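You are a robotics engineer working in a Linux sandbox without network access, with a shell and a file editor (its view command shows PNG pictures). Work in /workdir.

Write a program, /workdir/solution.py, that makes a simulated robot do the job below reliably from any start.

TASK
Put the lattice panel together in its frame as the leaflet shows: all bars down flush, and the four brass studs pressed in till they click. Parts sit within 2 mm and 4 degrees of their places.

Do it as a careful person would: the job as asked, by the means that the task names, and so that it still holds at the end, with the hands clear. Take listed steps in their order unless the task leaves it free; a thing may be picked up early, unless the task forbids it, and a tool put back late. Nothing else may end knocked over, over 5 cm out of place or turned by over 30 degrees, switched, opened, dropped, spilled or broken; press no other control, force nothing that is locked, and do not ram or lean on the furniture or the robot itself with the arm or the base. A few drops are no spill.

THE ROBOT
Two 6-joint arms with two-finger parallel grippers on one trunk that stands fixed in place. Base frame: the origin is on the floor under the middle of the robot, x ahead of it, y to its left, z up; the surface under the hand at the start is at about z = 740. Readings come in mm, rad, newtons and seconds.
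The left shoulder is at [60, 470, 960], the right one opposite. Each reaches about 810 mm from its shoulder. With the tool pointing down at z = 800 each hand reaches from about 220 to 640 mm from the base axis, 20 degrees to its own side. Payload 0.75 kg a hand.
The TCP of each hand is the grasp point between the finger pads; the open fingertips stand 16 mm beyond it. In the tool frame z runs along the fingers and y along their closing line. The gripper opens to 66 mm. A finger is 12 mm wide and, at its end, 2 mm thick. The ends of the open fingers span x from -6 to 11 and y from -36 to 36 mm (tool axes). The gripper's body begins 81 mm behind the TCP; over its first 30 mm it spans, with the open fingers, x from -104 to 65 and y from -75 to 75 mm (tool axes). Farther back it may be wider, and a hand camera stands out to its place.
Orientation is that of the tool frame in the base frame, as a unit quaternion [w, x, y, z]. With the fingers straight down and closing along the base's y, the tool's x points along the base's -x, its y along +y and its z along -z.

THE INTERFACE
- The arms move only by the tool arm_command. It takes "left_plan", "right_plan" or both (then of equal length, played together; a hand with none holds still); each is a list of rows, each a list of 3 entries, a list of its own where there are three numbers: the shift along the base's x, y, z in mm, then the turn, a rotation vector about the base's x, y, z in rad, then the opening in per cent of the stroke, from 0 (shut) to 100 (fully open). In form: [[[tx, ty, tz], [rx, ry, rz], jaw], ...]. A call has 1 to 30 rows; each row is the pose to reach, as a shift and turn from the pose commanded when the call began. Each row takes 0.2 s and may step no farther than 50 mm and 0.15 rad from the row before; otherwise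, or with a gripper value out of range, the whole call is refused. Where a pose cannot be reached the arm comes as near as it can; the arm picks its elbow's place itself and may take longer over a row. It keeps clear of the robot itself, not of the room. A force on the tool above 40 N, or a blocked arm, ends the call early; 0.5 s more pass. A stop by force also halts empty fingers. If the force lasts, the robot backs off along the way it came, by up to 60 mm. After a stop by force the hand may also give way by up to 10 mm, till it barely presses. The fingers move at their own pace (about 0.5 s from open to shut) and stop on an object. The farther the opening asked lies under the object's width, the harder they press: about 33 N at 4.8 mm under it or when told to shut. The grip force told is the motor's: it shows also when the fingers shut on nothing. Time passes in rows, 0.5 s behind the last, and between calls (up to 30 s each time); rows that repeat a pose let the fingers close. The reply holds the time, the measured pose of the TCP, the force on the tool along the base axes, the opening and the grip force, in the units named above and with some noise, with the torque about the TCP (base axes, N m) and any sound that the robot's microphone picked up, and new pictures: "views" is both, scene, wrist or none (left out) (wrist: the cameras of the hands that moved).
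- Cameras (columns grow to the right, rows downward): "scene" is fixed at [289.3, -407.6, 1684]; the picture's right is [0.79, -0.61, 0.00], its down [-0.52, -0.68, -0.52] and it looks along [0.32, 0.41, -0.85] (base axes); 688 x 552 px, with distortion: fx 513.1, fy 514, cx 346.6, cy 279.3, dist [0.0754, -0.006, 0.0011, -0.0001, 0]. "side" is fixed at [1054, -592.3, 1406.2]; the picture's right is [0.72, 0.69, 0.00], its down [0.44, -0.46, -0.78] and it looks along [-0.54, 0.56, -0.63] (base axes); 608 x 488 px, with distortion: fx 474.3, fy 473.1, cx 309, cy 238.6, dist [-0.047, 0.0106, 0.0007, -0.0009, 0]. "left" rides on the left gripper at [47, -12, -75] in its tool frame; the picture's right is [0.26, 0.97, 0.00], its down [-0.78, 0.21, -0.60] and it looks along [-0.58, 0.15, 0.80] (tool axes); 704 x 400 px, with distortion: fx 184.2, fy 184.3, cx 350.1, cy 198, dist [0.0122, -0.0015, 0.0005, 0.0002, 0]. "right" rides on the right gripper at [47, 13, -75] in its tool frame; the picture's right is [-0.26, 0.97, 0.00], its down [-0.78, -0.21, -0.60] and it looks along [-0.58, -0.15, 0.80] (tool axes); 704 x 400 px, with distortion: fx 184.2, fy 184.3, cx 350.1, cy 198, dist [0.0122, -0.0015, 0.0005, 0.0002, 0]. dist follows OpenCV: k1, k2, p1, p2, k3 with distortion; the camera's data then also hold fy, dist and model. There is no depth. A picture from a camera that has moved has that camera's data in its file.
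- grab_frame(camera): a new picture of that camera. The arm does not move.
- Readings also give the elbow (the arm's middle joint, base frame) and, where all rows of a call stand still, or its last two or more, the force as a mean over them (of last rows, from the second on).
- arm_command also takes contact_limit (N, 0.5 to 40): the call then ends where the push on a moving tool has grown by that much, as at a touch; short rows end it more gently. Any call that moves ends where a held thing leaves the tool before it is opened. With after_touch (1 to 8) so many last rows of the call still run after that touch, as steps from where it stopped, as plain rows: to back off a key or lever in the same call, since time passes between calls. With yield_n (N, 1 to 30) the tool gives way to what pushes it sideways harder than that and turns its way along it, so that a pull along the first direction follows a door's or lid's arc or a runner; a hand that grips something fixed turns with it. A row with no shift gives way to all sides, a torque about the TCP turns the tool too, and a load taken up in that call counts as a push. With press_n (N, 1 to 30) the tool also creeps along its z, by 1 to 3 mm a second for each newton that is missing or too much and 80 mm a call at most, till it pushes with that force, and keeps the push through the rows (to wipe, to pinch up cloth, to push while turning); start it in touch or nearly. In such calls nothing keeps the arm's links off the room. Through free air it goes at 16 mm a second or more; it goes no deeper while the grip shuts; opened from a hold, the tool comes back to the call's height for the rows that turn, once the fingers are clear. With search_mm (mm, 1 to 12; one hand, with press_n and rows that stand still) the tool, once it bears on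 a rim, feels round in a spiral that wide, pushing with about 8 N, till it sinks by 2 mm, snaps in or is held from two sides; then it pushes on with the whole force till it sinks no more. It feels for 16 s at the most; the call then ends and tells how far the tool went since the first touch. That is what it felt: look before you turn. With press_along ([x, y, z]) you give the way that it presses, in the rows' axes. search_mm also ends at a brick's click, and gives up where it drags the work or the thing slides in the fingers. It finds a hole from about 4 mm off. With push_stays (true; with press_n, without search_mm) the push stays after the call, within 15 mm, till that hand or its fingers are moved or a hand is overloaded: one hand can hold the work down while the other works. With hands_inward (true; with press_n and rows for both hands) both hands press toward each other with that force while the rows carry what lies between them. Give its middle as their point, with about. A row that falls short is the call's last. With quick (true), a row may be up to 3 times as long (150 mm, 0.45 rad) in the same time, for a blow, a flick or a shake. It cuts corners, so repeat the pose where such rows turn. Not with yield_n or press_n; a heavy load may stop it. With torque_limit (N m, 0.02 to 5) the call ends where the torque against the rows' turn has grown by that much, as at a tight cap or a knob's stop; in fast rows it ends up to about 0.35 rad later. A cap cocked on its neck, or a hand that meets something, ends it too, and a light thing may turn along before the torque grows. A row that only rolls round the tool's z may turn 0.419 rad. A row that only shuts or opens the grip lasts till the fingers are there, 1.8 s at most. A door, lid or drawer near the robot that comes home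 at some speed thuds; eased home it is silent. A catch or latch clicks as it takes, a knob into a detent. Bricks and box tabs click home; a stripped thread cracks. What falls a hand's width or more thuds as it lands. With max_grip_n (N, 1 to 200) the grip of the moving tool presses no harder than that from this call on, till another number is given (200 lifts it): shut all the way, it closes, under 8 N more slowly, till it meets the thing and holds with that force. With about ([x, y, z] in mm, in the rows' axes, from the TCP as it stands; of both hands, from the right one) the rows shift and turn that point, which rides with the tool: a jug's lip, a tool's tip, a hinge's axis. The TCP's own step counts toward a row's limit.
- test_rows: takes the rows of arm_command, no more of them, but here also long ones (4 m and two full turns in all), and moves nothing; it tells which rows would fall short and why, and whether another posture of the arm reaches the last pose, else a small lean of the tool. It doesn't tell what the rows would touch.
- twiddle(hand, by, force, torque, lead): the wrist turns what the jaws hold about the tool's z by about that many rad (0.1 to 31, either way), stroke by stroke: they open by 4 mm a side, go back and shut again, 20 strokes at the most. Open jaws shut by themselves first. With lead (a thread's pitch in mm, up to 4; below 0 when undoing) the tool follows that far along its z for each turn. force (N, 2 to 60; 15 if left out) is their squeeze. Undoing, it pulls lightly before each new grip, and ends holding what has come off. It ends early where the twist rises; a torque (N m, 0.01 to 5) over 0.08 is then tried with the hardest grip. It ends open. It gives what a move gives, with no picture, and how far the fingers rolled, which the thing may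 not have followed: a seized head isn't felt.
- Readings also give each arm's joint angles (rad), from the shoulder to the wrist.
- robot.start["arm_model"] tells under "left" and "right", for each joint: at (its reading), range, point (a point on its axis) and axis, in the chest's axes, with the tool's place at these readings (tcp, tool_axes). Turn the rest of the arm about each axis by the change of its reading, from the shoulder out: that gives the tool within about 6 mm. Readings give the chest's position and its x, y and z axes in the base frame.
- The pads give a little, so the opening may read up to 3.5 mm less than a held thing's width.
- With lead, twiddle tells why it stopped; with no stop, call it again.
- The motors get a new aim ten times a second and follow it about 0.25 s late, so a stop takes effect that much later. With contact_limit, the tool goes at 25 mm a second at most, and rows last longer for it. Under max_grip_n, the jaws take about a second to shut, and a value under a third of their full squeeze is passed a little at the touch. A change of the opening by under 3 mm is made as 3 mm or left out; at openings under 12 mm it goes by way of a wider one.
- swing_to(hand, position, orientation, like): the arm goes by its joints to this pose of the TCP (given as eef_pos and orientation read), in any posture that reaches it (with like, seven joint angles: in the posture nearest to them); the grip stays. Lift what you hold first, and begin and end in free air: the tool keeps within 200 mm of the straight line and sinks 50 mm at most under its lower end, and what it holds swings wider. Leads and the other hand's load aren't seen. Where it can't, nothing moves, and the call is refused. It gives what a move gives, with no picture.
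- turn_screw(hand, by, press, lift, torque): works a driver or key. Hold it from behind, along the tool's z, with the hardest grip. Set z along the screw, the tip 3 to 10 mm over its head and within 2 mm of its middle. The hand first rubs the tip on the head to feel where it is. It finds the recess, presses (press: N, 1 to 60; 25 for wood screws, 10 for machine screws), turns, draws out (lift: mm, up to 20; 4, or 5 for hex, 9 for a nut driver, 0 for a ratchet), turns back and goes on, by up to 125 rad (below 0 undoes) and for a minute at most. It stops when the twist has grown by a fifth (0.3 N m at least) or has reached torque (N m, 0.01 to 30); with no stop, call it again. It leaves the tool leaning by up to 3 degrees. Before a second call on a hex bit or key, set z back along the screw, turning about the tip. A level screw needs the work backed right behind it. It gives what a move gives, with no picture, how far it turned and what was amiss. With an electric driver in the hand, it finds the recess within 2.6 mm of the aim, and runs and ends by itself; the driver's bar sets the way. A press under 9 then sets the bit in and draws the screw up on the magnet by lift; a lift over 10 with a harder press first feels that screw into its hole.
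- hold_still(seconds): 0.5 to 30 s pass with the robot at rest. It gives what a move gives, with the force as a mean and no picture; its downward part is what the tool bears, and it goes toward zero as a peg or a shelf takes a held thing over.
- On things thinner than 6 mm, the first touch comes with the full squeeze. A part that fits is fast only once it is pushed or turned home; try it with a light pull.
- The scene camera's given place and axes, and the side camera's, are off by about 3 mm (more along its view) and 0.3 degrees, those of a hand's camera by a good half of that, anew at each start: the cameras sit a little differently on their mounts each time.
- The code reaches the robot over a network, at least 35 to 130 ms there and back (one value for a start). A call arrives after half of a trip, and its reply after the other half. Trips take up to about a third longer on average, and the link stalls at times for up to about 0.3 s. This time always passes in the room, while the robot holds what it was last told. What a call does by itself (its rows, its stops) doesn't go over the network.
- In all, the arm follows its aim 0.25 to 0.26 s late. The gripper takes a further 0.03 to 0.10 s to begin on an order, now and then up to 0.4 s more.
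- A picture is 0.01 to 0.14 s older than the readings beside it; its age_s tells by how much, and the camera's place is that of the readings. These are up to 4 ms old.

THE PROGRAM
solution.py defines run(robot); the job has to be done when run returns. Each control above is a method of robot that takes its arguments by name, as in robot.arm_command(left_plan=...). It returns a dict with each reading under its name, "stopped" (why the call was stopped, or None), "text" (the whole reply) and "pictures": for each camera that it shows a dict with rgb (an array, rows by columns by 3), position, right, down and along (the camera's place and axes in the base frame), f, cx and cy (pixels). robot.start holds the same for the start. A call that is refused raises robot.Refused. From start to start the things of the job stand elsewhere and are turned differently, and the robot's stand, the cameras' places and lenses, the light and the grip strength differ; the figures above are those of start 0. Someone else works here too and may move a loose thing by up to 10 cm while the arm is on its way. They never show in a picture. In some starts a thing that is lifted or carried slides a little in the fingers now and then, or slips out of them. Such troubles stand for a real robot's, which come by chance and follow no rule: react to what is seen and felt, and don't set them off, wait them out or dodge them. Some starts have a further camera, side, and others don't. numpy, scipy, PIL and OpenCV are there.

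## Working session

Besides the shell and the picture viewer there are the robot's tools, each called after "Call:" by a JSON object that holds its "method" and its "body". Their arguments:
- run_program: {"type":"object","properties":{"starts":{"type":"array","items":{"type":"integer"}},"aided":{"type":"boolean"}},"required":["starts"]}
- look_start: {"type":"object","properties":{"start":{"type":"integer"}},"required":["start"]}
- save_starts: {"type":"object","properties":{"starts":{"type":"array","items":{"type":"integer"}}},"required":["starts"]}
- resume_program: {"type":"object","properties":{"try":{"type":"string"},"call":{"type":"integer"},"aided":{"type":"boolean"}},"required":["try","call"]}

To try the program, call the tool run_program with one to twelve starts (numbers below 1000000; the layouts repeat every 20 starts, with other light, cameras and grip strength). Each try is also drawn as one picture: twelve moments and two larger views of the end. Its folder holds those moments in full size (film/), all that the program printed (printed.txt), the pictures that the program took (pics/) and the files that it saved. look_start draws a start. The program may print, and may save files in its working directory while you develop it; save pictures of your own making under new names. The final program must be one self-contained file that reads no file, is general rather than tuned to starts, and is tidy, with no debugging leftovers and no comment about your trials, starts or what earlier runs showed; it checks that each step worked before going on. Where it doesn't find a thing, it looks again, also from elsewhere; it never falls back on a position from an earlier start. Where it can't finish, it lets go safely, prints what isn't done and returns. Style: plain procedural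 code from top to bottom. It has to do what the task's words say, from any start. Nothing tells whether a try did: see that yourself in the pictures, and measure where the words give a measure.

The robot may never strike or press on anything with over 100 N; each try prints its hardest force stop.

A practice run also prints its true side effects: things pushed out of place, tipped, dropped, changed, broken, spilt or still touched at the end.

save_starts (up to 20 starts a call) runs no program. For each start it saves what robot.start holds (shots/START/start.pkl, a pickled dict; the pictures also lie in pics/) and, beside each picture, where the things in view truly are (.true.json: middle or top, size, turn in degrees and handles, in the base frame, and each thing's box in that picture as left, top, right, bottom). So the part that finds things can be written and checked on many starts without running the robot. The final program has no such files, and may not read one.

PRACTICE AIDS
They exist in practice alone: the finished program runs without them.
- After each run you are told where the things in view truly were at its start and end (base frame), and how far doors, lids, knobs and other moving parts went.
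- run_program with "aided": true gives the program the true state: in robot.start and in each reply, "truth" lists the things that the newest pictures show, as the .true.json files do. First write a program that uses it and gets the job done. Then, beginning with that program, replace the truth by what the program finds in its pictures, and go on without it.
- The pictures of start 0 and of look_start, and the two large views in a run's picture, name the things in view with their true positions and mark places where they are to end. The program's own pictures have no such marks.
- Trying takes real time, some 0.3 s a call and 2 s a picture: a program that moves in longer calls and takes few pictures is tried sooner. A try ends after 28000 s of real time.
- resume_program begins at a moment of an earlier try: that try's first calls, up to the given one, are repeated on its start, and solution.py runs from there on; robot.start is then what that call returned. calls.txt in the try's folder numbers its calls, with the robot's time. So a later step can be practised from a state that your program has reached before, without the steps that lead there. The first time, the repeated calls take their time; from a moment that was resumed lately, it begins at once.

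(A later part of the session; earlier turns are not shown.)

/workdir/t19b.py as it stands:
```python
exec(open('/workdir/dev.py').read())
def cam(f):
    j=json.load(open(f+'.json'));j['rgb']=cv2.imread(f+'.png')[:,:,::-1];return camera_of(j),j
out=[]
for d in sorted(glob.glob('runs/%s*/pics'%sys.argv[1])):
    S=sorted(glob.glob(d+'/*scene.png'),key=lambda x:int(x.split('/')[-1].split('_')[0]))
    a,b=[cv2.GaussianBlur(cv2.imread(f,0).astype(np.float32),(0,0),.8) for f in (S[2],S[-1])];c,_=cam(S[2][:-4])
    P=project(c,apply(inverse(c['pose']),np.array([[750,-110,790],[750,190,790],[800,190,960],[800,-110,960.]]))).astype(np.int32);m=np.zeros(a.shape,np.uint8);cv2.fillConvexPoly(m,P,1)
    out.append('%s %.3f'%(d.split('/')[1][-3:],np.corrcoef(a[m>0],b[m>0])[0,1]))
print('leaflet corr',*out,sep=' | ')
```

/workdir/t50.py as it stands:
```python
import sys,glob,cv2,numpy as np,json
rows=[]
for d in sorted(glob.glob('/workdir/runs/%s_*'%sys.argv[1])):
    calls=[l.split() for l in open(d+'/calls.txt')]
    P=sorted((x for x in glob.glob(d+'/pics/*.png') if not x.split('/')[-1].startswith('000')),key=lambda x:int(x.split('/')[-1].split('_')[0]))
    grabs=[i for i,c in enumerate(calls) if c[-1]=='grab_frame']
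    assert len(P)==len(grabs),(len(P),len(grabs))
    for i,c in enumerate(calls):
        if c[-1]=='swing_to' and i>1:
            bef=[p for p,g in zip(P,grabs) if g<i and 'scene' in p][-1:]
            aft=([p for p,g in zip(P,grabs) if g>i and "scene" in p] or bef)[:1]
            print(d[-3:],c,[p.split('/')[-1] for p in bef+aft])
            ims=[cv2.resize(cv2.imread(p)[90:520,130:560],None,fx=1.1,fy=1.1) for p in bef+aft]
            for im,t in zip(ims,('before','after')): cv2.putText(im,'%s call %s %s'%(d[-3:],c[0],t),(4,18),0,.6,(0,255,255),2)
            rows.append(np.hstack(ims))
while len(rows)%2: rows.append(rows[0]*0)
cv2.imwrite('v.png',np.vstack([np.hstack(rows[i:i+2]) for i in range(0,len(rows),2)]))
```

```bash
cd /workdir && cat src/[0-8]*.py > /tmp/final_check.py && cmp /tmp/final_check.py solution.py && cmp solution.py bak/final_065.py && wc -l solution.py && python3 -c "import solution" && ls runs | tail -3
```

```text
1906 solution.py
062_start190
063_start190
064_start190
```

Call:
{"method": "run_program", "body": {"starts": [200,201,202,203,204,205,206,207,208,209,210,211], "aided": false}}

```text
start 200: the program ran to its end; ended at 1141 s after 605 calls; force stops 0; side effects: none; picture: runs/065_start200/film.png
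truly, at the start (base frame, mm): long teak bar middle [702.0, -189.0, 752.0], turned 3.0 degrees; long teak bar middle [606.0, -230.0, 752.0], turned -1.0 degrees; long teak bar middle [622.0, -280.0, 752.0], turned -2.0 degrees; long teak bar middle [629.0, -328.0, 752.0], turned -4.0 degrees; short ash bar middle [369.0, 285.0, 752.0], turned -75.0 degrees; short ash bar middle [491.0, 403.0, 752.0], turned -85.0 degrees; short ash bar middle [563.0, 361.0, 752.0], turned -95.0 degrees; short ash bar middle [612.0, 410.0, 752.0], turned -93.0 degrees; short ash bar middle [656.0, 396.0, 752.0], turned -91.0 degrees; short ash bar middle [692.0, 386.0, 752.0], turned -90.0 degrees; brass stud middle [509.0, -380.0, 758.0], turned -90.0 degrees; brass stud middle [561.0, -380.0, 758.0], turned -90.0 degrees; brass stud middle [613.0, -380.0, 758.0], turned -90.0 degrees; brass stud middle [665.0, -380.0, 758.0], turned -90.0 degrees; lattice frame middle [572.0, 40.0, 752.0], turned -90.0 degrees
truly, at the end (base frame, mm): long teak bar middle [509.0, 40.0, 752.0], turned 90.0 degrees; long teak bar middle [551.0, 40.0, 752.0], turned 90.0 degrees; long teak bar middle [635.0, 40.0, 752.0], turned 90.0 degrees; long teak bar middle [593.0, 40.0, 752.0], turned 90.0 degrees; short ash bar middle [573.0, 145.0, 752.0], turned 180.0 degrees; short ash bar middle [572.0, 103.0, 752.0], turned 0.0 degrees; short ash bar middle [572.0, 19.0, 752.0], turned 0.0 degrees; short ash bar middle [572.0, 61.0, 752.0], turned 0.0 degrees; short ash bar middle [572.0, -23.0, 752.0], turned 180.0 degrees; short ash bar middle [572.0, -65.0, 752.0], turned 180.0 degrees; brass stud middle [461.0, -113.0, 764.0], turned -14.0 degrees; brass stud middle [684.0, 193.0, 764.0],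 turned 0.0 degrees; brass stud middle [462.0, 193.0, 764.0], turned 15.0 degrees; brass stud middle [683.0, -113.0, 764.0], turned -29.0 degrees
Done: all bars are flush and the four studs have clicked.

start 201: the program ran to its end; ended at 1039 s after 557 calls; force stops 0; side effects: none; picture: runs/065_start201/film.png
truly, at the start (base frame, mm): long teak bar middle [537.0, -182.0, 752.0], turned -2.0 degrees; long teak bar middle [616.0, -230.0, 752.0], turned -4.0 degrees; long teak bar middle [568.0, -280.0, 752.0], turned -3.0 degrees; long teak bar middle [611.0, -327.0, 752.0], turned 3.0 degrees; short ash bar middle [385.0, 338.0, 752.0], turned -121.0 degrees; short ash bar middle [513.0, 415.0, 752.0], turned -84.0 degrees; short ash bar middle [573.0, 403.0, 752.0], turned -89.0 degrees; short ash bar middle [610.0, 363.0, 752.0], turned -91.0 degrees; short ash bar middle [647.0, 366.0, 752.0], turned -88.0 degrees; short ash bar middle [710.0, 386.0, 752.0], turned -103.0 degrees; brass stud middle [509.0, -380.0, 758.0], turned -90.0 degrees; brass stud middle [561.0, -380.0, 758.0], turned -90.0 degrees; brass stud middle [613.0, -380.0, 758.0], turned -90.0 degrees; brass stud middle [665.0, -380.0, 758.0], turned -90.0 degrees; lattice frame middle [572.0, 40.0, 752.0], turned -90.0 degrees
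truly, at the end (base frame, mm): long teak bar middle [551.0, 40.0, 752.0], turned 90.0 degrees; long teak bar middle [509.0, 40.0, 752.0], turned 90.0 degrees; long teak bar middle [635.0, 40.0, 752.0], turned 90.0 degrees; long teak bar middle [593.0, 40.0, 752.0], turned 90.0 degrees; short ash bar middle [572.0, 103.0, 752.0], turned 180.0 degrees; short ash bar middle [572.0, 61.0, 752.0], turned 0.0 degrees; short ash bar middle [572.0, 19.0, 752.0], turned 0.0 degrees; short ash bar middle [572.0, 145.0, 752.0], turned 0.0 degrees; short ash bar middle [572.0, -23.0, 752.0], turned 180.0 degrees; short ash bar middle [572.0, -65.0, 752.0], turned 0.0 degrees; brass stud middle [461.0, -113.0, 764.0], turned -15.0 degrees; brass stud middle [683.0, 193.0, 764.0], turned 1.0 degrees; brass stud middle [461.0, 193.0, 764.0], turned 47.0 degrees; brass stud middle [683.0, -113.0, 764.0], turned -27.0 degrees
Done: all bars are flush and the four studs have clicked.

start 202: the program ran to its end; ended at 1125 s after 604 calls; force stops 0; side effects: none; picture: runs/065_start202/film.png
truly, at the start (base frame, mm): long teak bar middle [605.0, -189.0, 752.0], turned -1.0 degrees; long teak bar middle [550.0, -237.0, 752.0], turned 0.0 degrees; long teak bar middle [612.0, -274.0, 752.0], turned 0.0 degrees; long teak bar middle [629.0, -329.0, 752.0], turned -2.0 degrees; short ash bar middle [437.0, 404.0, 752.0], turned -115.0 degrees; short ash bar middle [523.0, 422.0, 752.0], turned -94.0 degrees; short ash bar middle [564.0, 364.0, 752.0], turned -90.0 degrees; short ash bar middle [606.0, 379.0, 752.0], turned -97.0 degrees; short ash bar middle [664.0, 355.0, 752.0], turned -87.0 degrees; short ash bar middle [702.0, 376.0, 752.0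], turned -89.0 degrees; brass stud middle [509.0, -380.0, 758.0], turned -90.0 degrees; brass stud middle [561.0, -380.0, 758.0], turned -90.0 degrees; brass stud middle [613.0, -380.0, 758.0], turned -90.0 degrees; brass stud middle [665.0, -380.0, 758.0], turned -90.0 degrees; lattice frame middle [572.0, 40.0, 752.0], turned -90.0 degrees
truly, at the end (base frame, mm): long teak bar middle [509.0, 40.0, 752.0], turned 90.0 degrees; long teak bar middle [551.0, 40.0, 752.0], turned 90.0 degrees; long teak bar middle [635.0, 40.0, 752.0], turned 90.0 degrees; long teak bar middle [593.0, 40.0, 752.0], turned 90.0 degrees; short ash bar middle [572.0, 61.0, 752.0], turned 180.0 degrees; short ash bar middle [573.0, 145.0, 752.0], turned 180.0 degrees; short ash bar middle [572.0, 19.0, 752.0], turned 0.0 degrees; short ash bar middle [572.0, 103.0, 752.0], turned 0.0 degrees; short ash bar middle [572.0, -23.0, 752.0], turned 180.0 degrees; short ash bar middle [572.0, -65.0, 752.0], turned 180.0 degrees; brass stud middle [461.0, -112.0, 764.0], turned -15.0 degrees; brass stud middle [683.0, -113.0, 764.0], turned -15.0 degrees; brass stud middle [462.0, 194.0, 764.0], turned 15.0 degrees; brass stud middle [684.0, 193.0, 764.0], turned 15.0 degrees
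Done: all bars are flush and the four studs have clicked.

start 203: the program ran to its end; ended at 1066 s after 573 calls; force stops 0; side effects: none; picture: runs/065_start203/film.png
truly, at the start (base frame, mm): long teak bar middle [604.0, -181.0, 752.0], turned -3.0 degrees; long teak bar middle [585.0, -221.0, 752.0], turned 1.0 degrees; long teak bar middle [586.0, -265.0, 752.0], turned 0.0 degrees; long teak bar middle [620.0, -320.0, 752.0], turned 3.0 degrees; short ash bar middle [448.0, 380.0, 752.0], turned -77.0 degrees; short ash bar middle [533.0, 420.0, 752.0], turned -89.0 degrees; short ash bar middle [576.0, 347.0, 752.0], turned -91.0 degrees; short ash bar middle [612.0, 369.0, 752.0], turned -90.0 degrees; short ash bar middle [649.0, 353.0, 752.0], turned -93.0 degrees; short ash bar middle [702.0, 376.0, 752.0], turned -89.0 degrees; brass stud middle [509.0, -380.0, 758.0], turned -90.0 degrees; brass stud middle [561.0, -380.0, 758.0], turned -90.0 degrees; brass stud middle [613.0, -380.0, 758.0], turned -90.0 degrees; brass stud middle [665.0, -380.0, 758.0], turned -90.0 degrees; tool tray middle [395.0, -700.0, 757.0], turned -90.0 degrees; pocket level middle [467.0, -700.0, 760.0], turned -87.0 degrees
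truly, at the end (base frame, mm): long teak bar middle [508.0, 39.0, 752.0], turned 90.0 degrees; long teak bar middle [550.0, 39.0, 752.0], turned 90.0 degrees; long teak bar middle [634.0, 39.0, 752.0], turned 90.0 degrees; long teak bar middle [592.0, 39.0, 752.0], turned 90.0 degrees; short ash bar middle [572.0, 102.0, 752.0], turned 0.0 degrees; short ash bar middle [572.0, 144.0, 752.0], turned 0.0 degrees; short ash bar middle [571.0, 60.0, 752.0], turned 0.0 degrees; short ash bar middle [571.0, 18.0, 752.0], turned 0.0 degrees; short ash bar middle [571.0, -24.0, 752.0], turned 180.0 degrees; short ash bar middle [571.0, -66.0, 752.0], turned 180.0 degrees; brass stud middle [460.0, -113.0, 764.0], turned -30.0 degrees; brass stud middle [682.0, -114.0, 764.0], turned -14.0 degrees; brass stud middle [461.0, 193.0, 764.0], turned -91.0 degrees; brass stud middle [683.0, 192.0, 764.0], turned -29.0 degrees
Done: all bars are flush and the four studs have clicked.

start 204: the program ran to its end; ended at 1100 s after 621 calls; force stops 0; side effects: none; picture: runs/065_start204/film.png
truly, at the start (base frame, mm): long teak bar middle [611.0, -187.0, 752.0], turned 2.0 degrees; long teak bar middle [582.0, -228.0, 752.0], turned 0.0 degrees; long teak bar middle [624.0, -277.0, 752.0], turned -1.0 degrees; long teak bar middle [595.0, -321.0, 752.0], turned -2.0 degrees; short ash bar middle [427.0, 374.0, 752.0], turned -80.0 degrees; short ash bar middle [491.0, 385.0, 752.0], turned -91.0 degrees; short ash bar middle [554.0, 401.0, 752.0], turned -82.0 degrees; short ash bar middle [619.0, 363.0, 752.0], turned -91.0 degrees; short ash bar middle [656.0, 364.0, 752.0], turned -91.0 degrees; short ash bar middle [726.0, 386.0, 752.0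], turned -81.0 degrees; brass stud middle [509.0, -380.0, 758.0], turned -90.0 degrees; brass stud middle [561.0, -380.0, 758.0], turned -90.0 degrees; brass stud middle [613.0, -380.0, 758.0], turned -90.0 degrees; brass stud middle [665.0, -380.0, 758.0], turned -90.0 degrees; lattice frame middle [572.0, 40.0, 752.0], turned -90.0 degrees
truly, at the end (base frame, mm): long teak bar middle [509.0, 41.0, 752.0], turned 90.0 degrees; long teak bar middle [635.0, 41.0, 752.0], turned 90.0 degrees; long teak bar middle [593.0, 41.0, 752.0], turned 90.0 degrees; long teak bar middle [551.0, 41.0, 752.0], turned 90.0 degrees; short ash bar middle [571.0, 146.0, 752.0], turned -180.0 degrees; short ash bar middle [572.0, 104.0, 752.0], turned 0.0 degrees; short ash bar middle [572.0, 62.0, 752.0], turned 0.0 degrees; short ash bar middle [572.0, 20.0, 752.0], turned 0.0 degrees; short ash bar middle [572.0, -22.0, 752.0], turned -180.0 degrees; short ash bar middle [572.0, -64.0, 752.0], turned -180.0 degrees; brass stud middle [461.0, -113.0, 764.0], turned -91.0 degrees; brass stud middle [683.0, 194.0, 764.0], turned -60.0 degrees; brass stud middle [461.0, 193.0, 764.0], turned 15.0 degrees; brass stud middle [683.0, -112.0, 764.0], turned -29.0 degrees
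Done: all bars are flush and the four studs have clicked.

start 205: the program ran to its end; ended at 1149 s after 623 calls; force stops 0; side effects: none; picture: runs/065_start205/film.png
truly, at the start (base frame, mm): long teak bar middle [577.0, -180.0, 752.0], turned 1.0 degrees; long teak bar middle [590.0, -223.0, 752.0], turned -1.0 degrees; long teak bar middle [477.0, -272.0, 752.0], turned -4.0 degrees; long teak bar middle [648.0, -321.0, 752.0], turned 2.0 degrees; short ash bar middle [363.0, 343.0, 752.0], turned -65.0 degrees; short ash bar middle [488.0, 355.0, 752.0], turned -97.0 degrees; short ash bar middle [546.0, 381.0, 752.0], turned -96.0 degrees; short ash bar middle [623.0, 415.0, 752.0], turned -89.0 degrees; short ash bar middle [656.0, 364.0, 752.0], turned -91.0 degrees; short ash bar middle [709.0, 424.0, 752.0], turned -89.0 degrees; brass stud middle [509.0, -380.0, 758.0], turned -90.0 degrees; brass stud middle [561.0, -380.0, 758.0], turned -90.0 degrees; brass stud middle [613.0, -380.0, 758.0], turned -90.0 degrees; brass stud middle [665.0, -380.0, 758.0], turned -90.0 degrees; lattice frame middle [572.0, 40.0, 752.0], turned -90.0 degrees
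truly, at the end (base frame, mm): long teak bar middle [508.0, 40.0, 752.0], turned 90.0 degrees; long teak bar middle [592.0, 40.0, 752.0], turned 90.0 degrees; long teak bar middle [550.0, 40.0, 752.0], turned 90.0 degrees; long teak bar middle [634.0, 40.0, 752.0], turned 90.0 degrees; short ash bar middle [572.0, 145.0, 752.0], turned 180.0 degrees; short ash bar middle [572.0, 103.0, 752.0], turned 0.0 degrees; short ash bar middle [571.0, 61.0, 752.0], turned 0.0 degrees; short ash bar middle [571.0, 19.0, 752.0], turned 0.0 degrees; short ash bar middle [571.0, -23.0, 752.0], turned 180.0 degrees; short ash bar middle [571.0, -65.0, 752.0], turned 180.0 degrees; brass stud middle [460.0, -112.0, 764.0], turned -15.0 degrees; brass stud middle [682.0, -113.0, 764.0], turned -30.0 degrees; brass stud middle [683.0, 193.0, 764.0], turned -2.0 degrees; brass stud middle [461.0, 194.0, 764.0], turned -90.0 degrees
Done: all bars are flush and the four studs have clicked.

start 206: the program ran to its end; ended at 1112 s after 589 calls; force stops 0; side effects: none; picture: runs/065_start206/film.png
truly, at the start (base frame, mm): long teak bar middle [674.0, -183.0, 752.0], turned -5.0 degrees; long teak bar middle [632.0, -230.0, 752.0], turned 1.0 degrees; long teak bar middle [598.0, -269.0, 752.0], turned 0.0 degrees; long teak bar middle [568.0, -308.0, 752.0], turned -1.0 degrees; short ash bar middle [370.0, 310.0, 752.0], turned -112.0 degrees; short ash bar middle [477.0, 351.0, 752.0], turned -84.0 degrees; short ash bar middle [539.0, 332.0, 752.0], turned -96.0 degrees; short ash bar middle [589.0, 398.0, 752.0], turned -87.0 degrees; short ash bar middle [645.0, 354.0, 752.0], turned -89.0 degrees; short ash bar middle [686.0, 355.0,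 752.0], turned -85.0 degrees; brass stud middle [509.0, -380.0, 758.0], turned -90.0 degrees; brass stud middle [561.0, -380.0, 758.0], turned -90.0 degrees; brass stud middle [613.0, -380.0, 758.0], turned -90.0 degrees; brass stud middle [665.0, -380.0, 758.0], turned -90.0 degrees; tool tray middle [395.0, -700.0, 757.0], turned -90.0 degrees; pocket level middle [467.0, -700.0, 760.0], turned -87.0 degrees
truly, at the end (base frame, mm): long teak bar middle [509.0, 40.0, 752.0], turned 90.0 degrees; long teak bar middle [593.0, 40.0, 752.0], turned 90.0 degrees; long teak bar middle [551.0, 40.0, 752.0], turned 90.0 degrees; long teak bar middle [635.0, 40.0, 752.0], turned 90.0 degrees; short ash bar middle [572.0, 145.0, 752.0], turned 0.0 degrees; short ash bar middle [572.0, 61.0, 752.0], turned 0.0 degrees; short ash bar middle [572.0, 19.0, 752.0], turned 0.0 degrees; short ash bar middle [572.0, 103.0, 752.0], turned 0.0 degrees; short ash bar middle [572.0, -23.0, 752.0], turned 180.0 degrees; short ash bar middle [572.0, -65.0, 752.0], turned 180.0 degrees; brass stud middle [461.0, -112.0, 764.0], turned -16.0 degrees; brass stud middle [684.0, 193.0, 764.0], turned 0.0 degrees; brass stud middle [462.0, 194.0, 764.0], turned -93.0 degrees; brass stud middle [683.0, -113.0, 764.0], turned -105.0 degrees
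Done: all bars are flush and the four studs have clicked.

start 207: the program ran to its end; ended at 1008 s after 565 calls; force stops 0; side effects: none; picture: runs/065_start207/film.png
truly, at the start (base frame, mm): long teak bar middle [638.0, -182.0, 752.0], turned 0.0 degrees; long teak bar middle [605.0, -237.0, 752.0], turned 2.0 degrees; long teak bar middle [625.0, -278.0, 752.0], turned 3.0 degrees; long teak bar middle [603.0, -325.0, 752.0], turned -3.0 degrees; short ash bar middle [368.0, 316.0, 752.0], turned -91.0 degrees; short ash bar middle [483.0, 405.0, 752.0], turned -81.0 degrees; short ash bar middle [576.0, 372.0, 752.0], turned -91.0 degrees; short ash bar middle [614.0, 356.0, 752.0], turned -86.0 degrees; short ash bar middle [658.0, 387.0, 752.0], turned -90.0 degrees; short ash bar middle [700.0, 405.0, 752.0], turned -92.0 degrees; brass stud middle [509.0, -380.0, 758.0], turned -90.0 degrees; brass stud middle [561.0, -380.0, 758.0], turned -90.0 degrees; brass stud middle [613.0, -380.0, 758.0], turned -90.0 degrees; brass stud middle [665.0, -380.0, 758.0], turned -90.0 degrees; lattice frame middle [572.0, 40.0, 752.0], turned -90.0 degrees
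truly, at the end (base frame, mm): long teak bar middle [509.0, 40.0, 752.0], turned 90.0 degrees; long teak bar middle [551.0, 40.0, 752.0], turned 90.0 degrees; long teak bar middle [635.0, 40.0, 752.0], turned 90.0 degrees; long teak bar middle [593.0, 40.0, 752.0], turned 90.0 degrees; short ash bar middle [572.0, 145.0, 752.0], turned 180.0 degrees; short ash bar middle [572.0, 19.0, 752.0], turned 0.0 degrees; short ash bar middle [572.0, 61.0, 752.0], turned 180.0 degrees; short ash bar middle [572.0, 103.0, 752.0], turned 0.0 degrees; short ash bar middle [572.0, -23.0, 752.0], turned 180.0 degrees; short ash bar middle [571.0, -65.0, 752.0], turned 180.0 degrees; brass stud middle [460.0, -112.0, 764.0], turned -103.0 degrees; brass stud middle [461.0, 194.0, 764.0], turned -59.0 degrees; brass stud middle [683.0, 193.0, 764.0], turned 3.0 degrees; brass stud middle [682.0, -113.0, 764.0], turned -132.0 degrees
Done: all bars are flush and the four studs have clicked.

start 208: the program ran to its end; ended at 1681 s after 666 calls; force stops 0; side effects: none; picture: runs/065_start208/film.png
truly, at the start (base frame, mm): long teak bar middle [597.0, -187.0, 752.0], turned -1.0 degrees; long teak bar middle [590.0, -231.0, 752.0], turned 0.0 degrees; long teak bar middle [587.0, -278.0, 752.0], turned 2.0 degrees; long teak bar middle [564.0, -332.0, 752.0], turned -1.0 degrees; short ash bar middle [388.0, 359.0, 752.0], turned -105.0 degrees; short ash bar middle [482.0, 397.0, 752.0], turned -82.0 degrees; short ash bar middle [551.0, 391.0, 752.0], turned -78.0 degrees; short ash bar middle [620.0, 382.0, 752.0], turned -92.0 degrees; short ash bar middle [665.0, 367.0, 752.0], turned -90.0 degrees; short ash bar middle [703.0, 367.0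, 752.0], turned -92.0 degrees; brass stud middle [509.0, -380.0, 758.0], turned -90.0 degrees; brass stud middle [561.0, -380.0, 758.0], turned -90.0 degrees; brass stud middle [613.0, -380.0, 758.0], turned -90.0 degrees; brass stud middle [665.0, -380.0, 758.0], turned -90.0 degrees; lattice frame middle [572.0, 40.0, 752.0], turned -90.0 degrees
truly, at the end (base frame, mm): long teak bar middle [509.0, 39.0, 752.0], turned 90.0 degrees; long teak bar middle [551.0, 39.0, 752.0], turned 90.0 degrees; long teak bar middle [635.0, 39.0, 752.0], turned 90.0 degrees; long teak bar middle [593.0, 39.0, 752.0], turned 90.0 degrees; short ash bar middle [572.0, 144.0, 752.0], turned 0.0 degrees; short ash bar middle [572.0, 102.0, 752.0], turned 0.0 degrees; short ash bar middle [572.0, 18.0, 752.0], turned -180.0 degrees; short ash bar middle [572.0, 60.0, 752.0], turned 0.0 degrees; short ash bar middle [572.0, -24.0, 752.0], turned -180.0 degrees; short ash bar middle [572.0, -66.0, 752.0], turned -180.0 degrees; brass stud middle [462.0, -114.0, 764.0], turned -16.0 degrees; brass stud middle [684.0, -113.0, 764.0], turned -137.0 degrees; brass stud middle [683.0, 193.0, 764.0], turned 0.0 degrees; brass stud middle [461.0, 192.0, 764.0], turned 14.0 degrees
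Done: all bars are flush and the four studs have clicked.

start 209: the program ran to its end; ended at 1069 s after 586 calls; force stops 0; side effects: none; picture: runs/065_start209/film.png
truly, at the start (base frame, mm): long teak bar middle [619.0, -172.0, 752.0], turned 2.0 degrees; long teak bar middle [611.0, -232.0, 752.0], turned 2.0 degrees; long teak bar middle [575.0, -276.0, 752.0], turned 1.0 degrees; long teak bar middle [617.0, -322.0, 752.0], turned -4.0 degrees; short ash bar middle [354.0, 349.0, 752.0], turned -73.0 degrees; short ash bar middle [474.0, 406.0, 752.0], turned -105.0 degrees; short ash bar middle [557.0, 334.0, 752.0], turned -97.0 degrees; short ash bar middle [613.0, 360.0, 752.0], turned -90.0 degrees; short ash bar middle [647.0, 371.0, 752.0], turned -91.0 degrees; short ash bar middle [696.0, 430.0, 752.0], turned -89.0 degrees; brass stud middle [509.0, -380.0, 758.0], turned -90.0 degrees; brass stud middle [561.0, -380.0, 758.0], turned -90.0 degrees; brass stud middle [613.0, -380.0, 758.0], turned -90.0 degrees; brass stud middle [665.0, -380.0, 758.0], turned -90.0 degrees; lattice frame middle [572.0, 40.0, 752.0], turned -90.0 degrees
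truly, at the end (base frame, mm): long teak bar middle [509.0, 40.0, 752.0], turned 90.0 degrees; long teak bar middle [635.0, 40.0, 752.0], turned 90.0 degrees; long teak bar middle [593.0, 40.0, 752.0], turned 90.0 degrees; long teak bar middle [551.0, 40.0, 752.0], turned -90.0 degrees; short ash bar middle [572.0, 145.0, 752.0], turned 180.0 degrees; short ash bar middle [572.0, 103.0, 752.0], turned 180.0 degrees; short ash bar middle [572.0, 19.0, 752.0], turned 0.0 degrees; short ash bar middle [572.0, 61.0, 752.0], turned 0.0 degrees; short ash bar middle [572.0, -23.0, 752.0], turned 180.0 degrees; short ash bar middle [571.0, -65.0, 752.0], turned 180.0 degrees; brass stud middle [460.0, -112.0, 764.0], turned -91.0 degrees; brass stud middle [684.0, 193.0, 764.0], turned -16.0 degrees; brass stud middle [462.0, 194.0, 764.0], turned 14.0 degrees; brass stud middle [682.0, -113.0, 764.0], turned -106.0 degrees
Done: all bars are flush and the four studs have clicked.

start 210: the program ran to its end; ended at 1211 s after 652 calls; force stops 0; side effects: none; picture: runs/065_start210/film.png
truly, at the start (base frame, mm): long teak bar middle [578.0, -183.0, 752.0], turned 3.0 degrees; long teak bar middle [596.0, -234.0, 752.0], turned -2.0 degrees; long teak bar middle [592.0, -278.0, 752.0], turned -2.0 degrees; long teak bar middle [482.0, -328.0, 752.0], turned -3.0 degrees; short ash bar middle [380.0, 331.0, 752.0], turned -102.0 degrees; short ash bar middle [482.0, 418.0, 752.0], turned -74.0 degrees; short ash bar middle [567.0, 373.0, 752.0], turned -91.0 degrees; short ash bar middle [608.0, 361.0, 752.0], turned -96.0 degrees; short ash bar middle [667.0, 373.0, 752.0], turned -88.0 degrees; short ash bar middle [740.0, 397.0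, 752.0], turned -96.0 degrees; brass stud middle [509.0, -380.0, 758.0], turned -90.0 degrees; brass stud middle [561.0, -380.0, 758.0], turned -90.0 degrees; brass stud middle [613.0, -380.0, 758.0], turned -90.0 degrees; brass stud middle [665.0, -380.0, 758.0], turned -90.0 degrees; lattice frame middle [572.0, 40.0, 752.0], turned -90.0 degrees
truly, at the end (base frame, mm): long teak bar middle [509.0, 40.0, 752.0], turned 90.0 degrees; long teak bar middle [551.0, 40.0, 752.0], turned 90.0 degrees; long teak bar middle [593.0, 40.0, 752.0], turned 90.0 degrees; long teak bar middle [635.0, 40.0, 752.0], turned 90.0 degrees; short ash bar middle [572.0, 145.0, 752.0], turned 0.0 degrees; short ash bar middle [572.0, 61.0, 752.0], turned 0.0 degrees; short ash bar middle [572.0, 19.0, 752.0], turned 0.0 degrees; short ash bar middle [572.0, 103.0, 752.0], turned 0.0 degrees; short ash bar middle [572.0, -23.0, 752.0], turned 180.0 degrees; short ash bar middle [572.0, -65.0, 752.0], turned 0.0 degrees; brass stud middle [461.0, -113.0, 764.0], turned -16.0 degrees; brass stud middle [461.0, 193.0, 764.0], turned 14.0 degrees; brass stud middle [683.0, -113.0, 764.0], turned -13.0 degrees; brass stud middle [683.0, 193.0, 764.0], turned 18.0 degrees
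Done: all bars are flush and the four studs have clicked.

start 211: the program ran to its end; ended at 1226 s after 654 calls; force stops 0; side effects: none; picture: runs/065_start211/film.png
truly, at the start (base frame, mm): long teak bar middle [624.0, -188.0, 752.0], turned -3.0 degrees; long teak bar middle [588.0, -236.0, 752.0], turned -3.0 degrees; long teak bar middle [612.0, -274.0, 752.0], turned 0.0 degrees; long teak bar middle [502.0, -326.0, 752.0], turned 2.0 degrees; short ash bar middle [378.0, 309.0, 752.0], turned -114.0 degrees; short ash bar middle [491.0, 340.0, 752.0], turned -74.0 degrees; short ash bar middle [575.0, 343.0, 752.0], turned -89.0 degrees; short ash bar middle [613.0, 363.0, 752.0], turned -88.0 degrees; short ash bar middle [650.0, 349.0, 752.0], turned -91.0 degrees; short ash bar middle [709.0, 385.0, 752.0], turned -80.0 degrees; brass stud middle [509.0, -380.0, 758.0], turned -90.0 degrees; brass stud middle [561.0, -380.0, 758.0], turned -90.0 degrees; brass stud middle [613.0, -380.0, 758.0], turned -90.0 degrees; brass stud middle [665.0, -380.0, 758.0], turned -90.0 degrees; lattice frame middle [572.0, 40.0, 752.0], turned -90.0 degrees
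truly, at the end (base frame, mm): long teak bar middle [510.0, 40.0, 752.0], turned 90.0 degrees; long teak bar middle [552.0, 40.0, 752.0], turned 90.0 degrees; long teak bar middle [594.0, 40.0, 752.0], turned 90.0 degrees; long teak bar middle [636.0, 40.0, 752.0], turned 90.0 degrees; short ash bar middle [573.0, 145.0, 752.0], turned 0.0 degrees; short ash bar middle [573.0, 61.0, 752.0], turned 0.0 degrees; short ash bar middle [573.0, 103.0, 752.0], turned 0.0 degrees; short ash bar middle [573.0, 19.0, 752.0], turned 0.0 degrees; short ash bar middle [573.0, -65.0, 752.0], turned 180.0 degrees; short ash bar middle [573.0, -23.0, 752.0], turned 180.0 degrees; brass stud middle [462.0, -113.0, 764.0], turned -16.0 degrees; brass stud middle [684.0, -113.0, 764.0], turned -135.0 degrees; brass stud middle [684.0, 193.0, 764.0], turned 2.0 degrees; brass stud middle [462.0, 193.0, 764.0], turned -90.0 degrees
Done: all bars are flush and the four studs have clicked.
```

```bash
cd /workdir && python3 t19b.py 065; python3 t50.py 065; for d in runs/065_*; do echo $d; cat $d/printed.txt; done
```

```text
leaflet corr | 200 0.999 | 201 0.999 | 202 0.699 | 203 1.000 | 204 1.000 | 205 1.000 | 206 1.000 | 207 1.000 | 208 1.000 | 209 0.999 | 210 1.000 | 211 1.000
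202 ['377', '722.7', 's', 'swing_to'] ['407_scene.png', '424_scene.png']
208 ['303', '859.9', 's', 'swing_to'] ['337_scene.png', '353_scene.png']
209 ['55', '127.5', 's', 'swing_to'] ['056_scene.png', '076_scene.png']
210 ['101', '207.8', 's', 'swing_to'] ['115_scene.png', '130_scene.png']
210 ['117', '241.2', 's', 'swing_to'] ['131_scene.png', '146_scene.png']
210 ['156', '318.7', 's', 'swing_to'] ['175_scene.png', '190_scene.png']
211 ['294', '557.5', 's', 'swing_to'] ['321_scene.png', '337_scene.png']
runs/065_start200
Done: all bars are flush and the four studs have clicked.
runs/065_start201
Done: all bars are flush and the four studs have clicked.
runs/065_start202
Done: all bars are flush and the four studs have clicked.
runs/065_start203
Done: all bars are flush and the four studs have clicked.
runs/065_start204
Done: all bars are flush and the four studs have clicked.
runs/065_start205
Done: all bars are flush and the four studs have clicked.
runs/065_start206
Done: all bars are flush and the four studs have clicked.
runs/065_start207
Done: all bars are flush and the four studs have clicked.
runs/065_start208
Done: all bars are flush and the four studs have clicked.
runs/065_start209
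Done: all bars are flush and the four studs have clicked.
runs/065_start210
Done: all bars are flush and the four studs have clicked.
runs/065_start211
Done: all bars are flush and the four studs have clicked.
```

View /workdir/runs/065_start208/film.png

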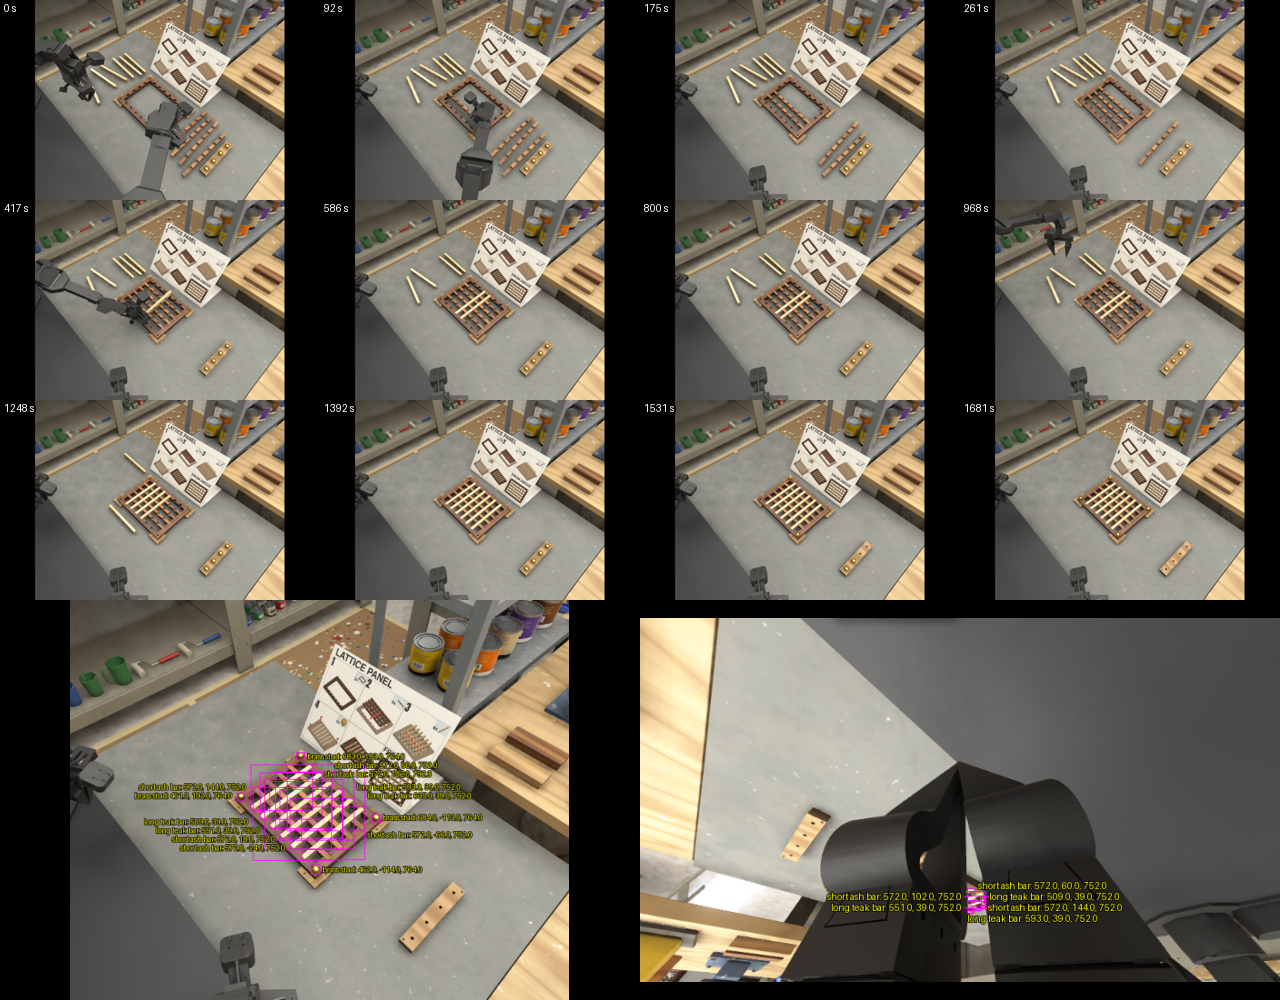

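```bash
cd /workdir && cat t19b.py; cat t51.py; sed -n 225,345p runs/065_start208/calls.txt
```

```text
exec(open('/workdir/dev.py').read())
def cam(f):
    j=json.load(open(f+'.json'));j['rgb']=cv2.imread(f+'.png')[:,:,::-1];return camera_of(j),j
out=[]
for d in sorted(glob.glob('runs/%s*/pics'%sys.argv[1])):
    S=sorted(glob.glob(d+'/*scene.png'),key=lambda x:int(x.split('/')[-1].split('_')[0]))
    a,b=[cv2.GaussianBlur(cv2.imread(f,0).astype(np.float32),(0,0),.8) for f in (S[2],S[-1])];c,_=cam(S[2][:-4])
    P=project(c,apply(inverse(c['pose']),np.array([[750,-110,790],[750,190,790],[800,190,960],[800,-110,960.]]))).astype(np.int32);m=np.zeros(a.shape,np.uint8);cv2.fillConvexPoly(m,P,1)
    out.append('%s %.3f'%(d.split('/')[1][-3:],np.corrcoef(a[m>0],b[m>0])[0,1]))
print('leaflet corr',*out,sep=' | ')
exec(open('/workdir/dev.py').read())
d='runs/050_start187/pics'
S=sorted(glob.glob(d+'/*scene.png'),key=lambda x:int(x.split('/')[-1].split('_')[0]))
j=json.load(open(S[2][:-4]+'.json'));j['rgb']=cv2.imread(S[2])[:,:,::-1];c=camera_of(j)
P=project(c,apply(inverse(c['pose']),np.array([[750,-110,790],[750,190,790],[800,190,960],[800,-110,960.]]))).astype(np.int32)
G=[cv2.GaussianBlur(cv2.imread(f,0).astype(np.float32),(0,0),.8) for f in S];m=np.zeros(G[0].shape,np.uint8);cv2.fillConvexPoly(m,P,1)
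print([(f.split('/')[-1][:3],round(np.corrcoef(G[2][m>0],g[m>0])[0,1],2)) for f,g in zip(S,G)])
a,b=cv2.imread(S[2]),cv2.imread(S[-1]);df=cv2.absdiff(a,b)*3
cv2.polylines(df,[P],True,(0,255,0),1)
cv2.imwrite('v.png',np.hstack([a,b,df]))
225 431.9 s grab_frame
226 436.6 s arm_command
227 436.6 s grab_frame
228 441.1 s arm_command
229 441.2 s grab_frame
230 443.6 s arm_command
231 444.7 s arm_command
232 446.1 s arm_command
233 447.3 s arm_command
234 448.5 s arm_command
235 449.6 s arm_command
236 450.8 s arm_command
237 452.2 s arm_command
238 453.5 s arm_command
239 457.7 s arm_command
240 459.1 s arm_command
241 459.1 s grab_frame
242 461.8 s arm_command
243 462.9 s arm_command
244 464.1 s arm_command
245 468.9 s arm_command
246 470.4 s arm_command
247 473.8 s arm_command
248 475.2 s arm_command
249 475.2 s grab_frame
250 477.9 s arm_command
251 479.2 s arm_command
252 480.6 s arm_command
253 483.6 s arm_command
254 483.7 s grab_frame
255 488.3 s arm_command
256 488.4 s grab_frame
257 492.1 s arm_command
258 492.1 s grab_frame
259 497.2 s arm_command
260 497.2 s grab_frame
261 525.5 s arm_command
262 525.5 s grab_frame
263 554.2 s arm_command
264 554.2 s grab_frame
265 585.7 s arm_command
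266 585.8 s grab_frame
267 592.0 s arm_command
268 592.1 s grab_frame
269 596.7 s arm_command
270 596.7 s grab_frame
271 625.7 s arm_command
272 625.7 s grab_frame
273 659.4 s arm_command
274 659.5 s grab_frame
275 693.6 s arm_command
276 693.7 s grab_frame
277 697.5 s arm_command
278 697.5 s grab_frame
279 702.6 s arm_command
280 702.7 s grab_frame
281 734.0 s arm_command
282 734.0 s grab_frame
283 765.2 s arm_command
284 765.2 s grab_frame
285 800.4 s arm_command
286 800.5 s grab_frame
287 806.8 s arm_command
288 806.8 s grab_frame
289 811.4 s arm_command
290 811.5 s grab_frame
291 843.9 s arm_command
292 843.9 s grab_frame
293 847.4 s arm_command
294 847.5 s grab_frame
295 850.0 s arm_command
296 851.4 s arm_command
297 852.6 s arm_command
298 853.7 s arm_command
299 854.9 s arm_command
300 856.1 s arm_command
301 857.4 s arm_command
302 859.1 s arm_command
303 859.9 s swing_to
304 861.1 s arm_command
305 862.5 s arm_command
306 863.9 s arm_command
307 867.2 s arm_command
308 867.3 s grab_frame
309 875.6 s grab_frame
310 879.5 s arm_command
311 879.5 s grab_frame
312 882.0 s arm_command
313 883.1 s arm_command
314 884.3 s arm_command
315 885.5 s arm_command
316 886.6 s arm_command
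317 887.8 s arm_command
318 889.2 s arm_command
319 890.5 s arm_command
320 893.9 s arm_command
321 894.0 s grab_frame
322 900.9 s arm_command
323 901.0 s grab_frame
324 905.6 s arm_command
325 905.6 s grab_frame
326 935.4 s arm_command
327 935.5 s grab_frame
328 968.1 s arm_command
329 968.1 s grab_frame
330 1002.3 s arm_command
331 1002.3 s grab_frame
332 1017.5 s arm_command
333 1017.6 s grab_frame
334 1024.1 s arm_command
335 1024.2 s grab_frame
336 1053.3 s arm_command
337 1053.3 s grab_frame
338 1084.3 s arm_command
339 1084.3 s grab_frame
340 1116.9 s arm_command
341 1117.0 s grab_frame
342 1120.8 s arm_command
343 1120.8 s grab_frame
344 1123.1 s arm_command
345 1124.8 s arm_command
```

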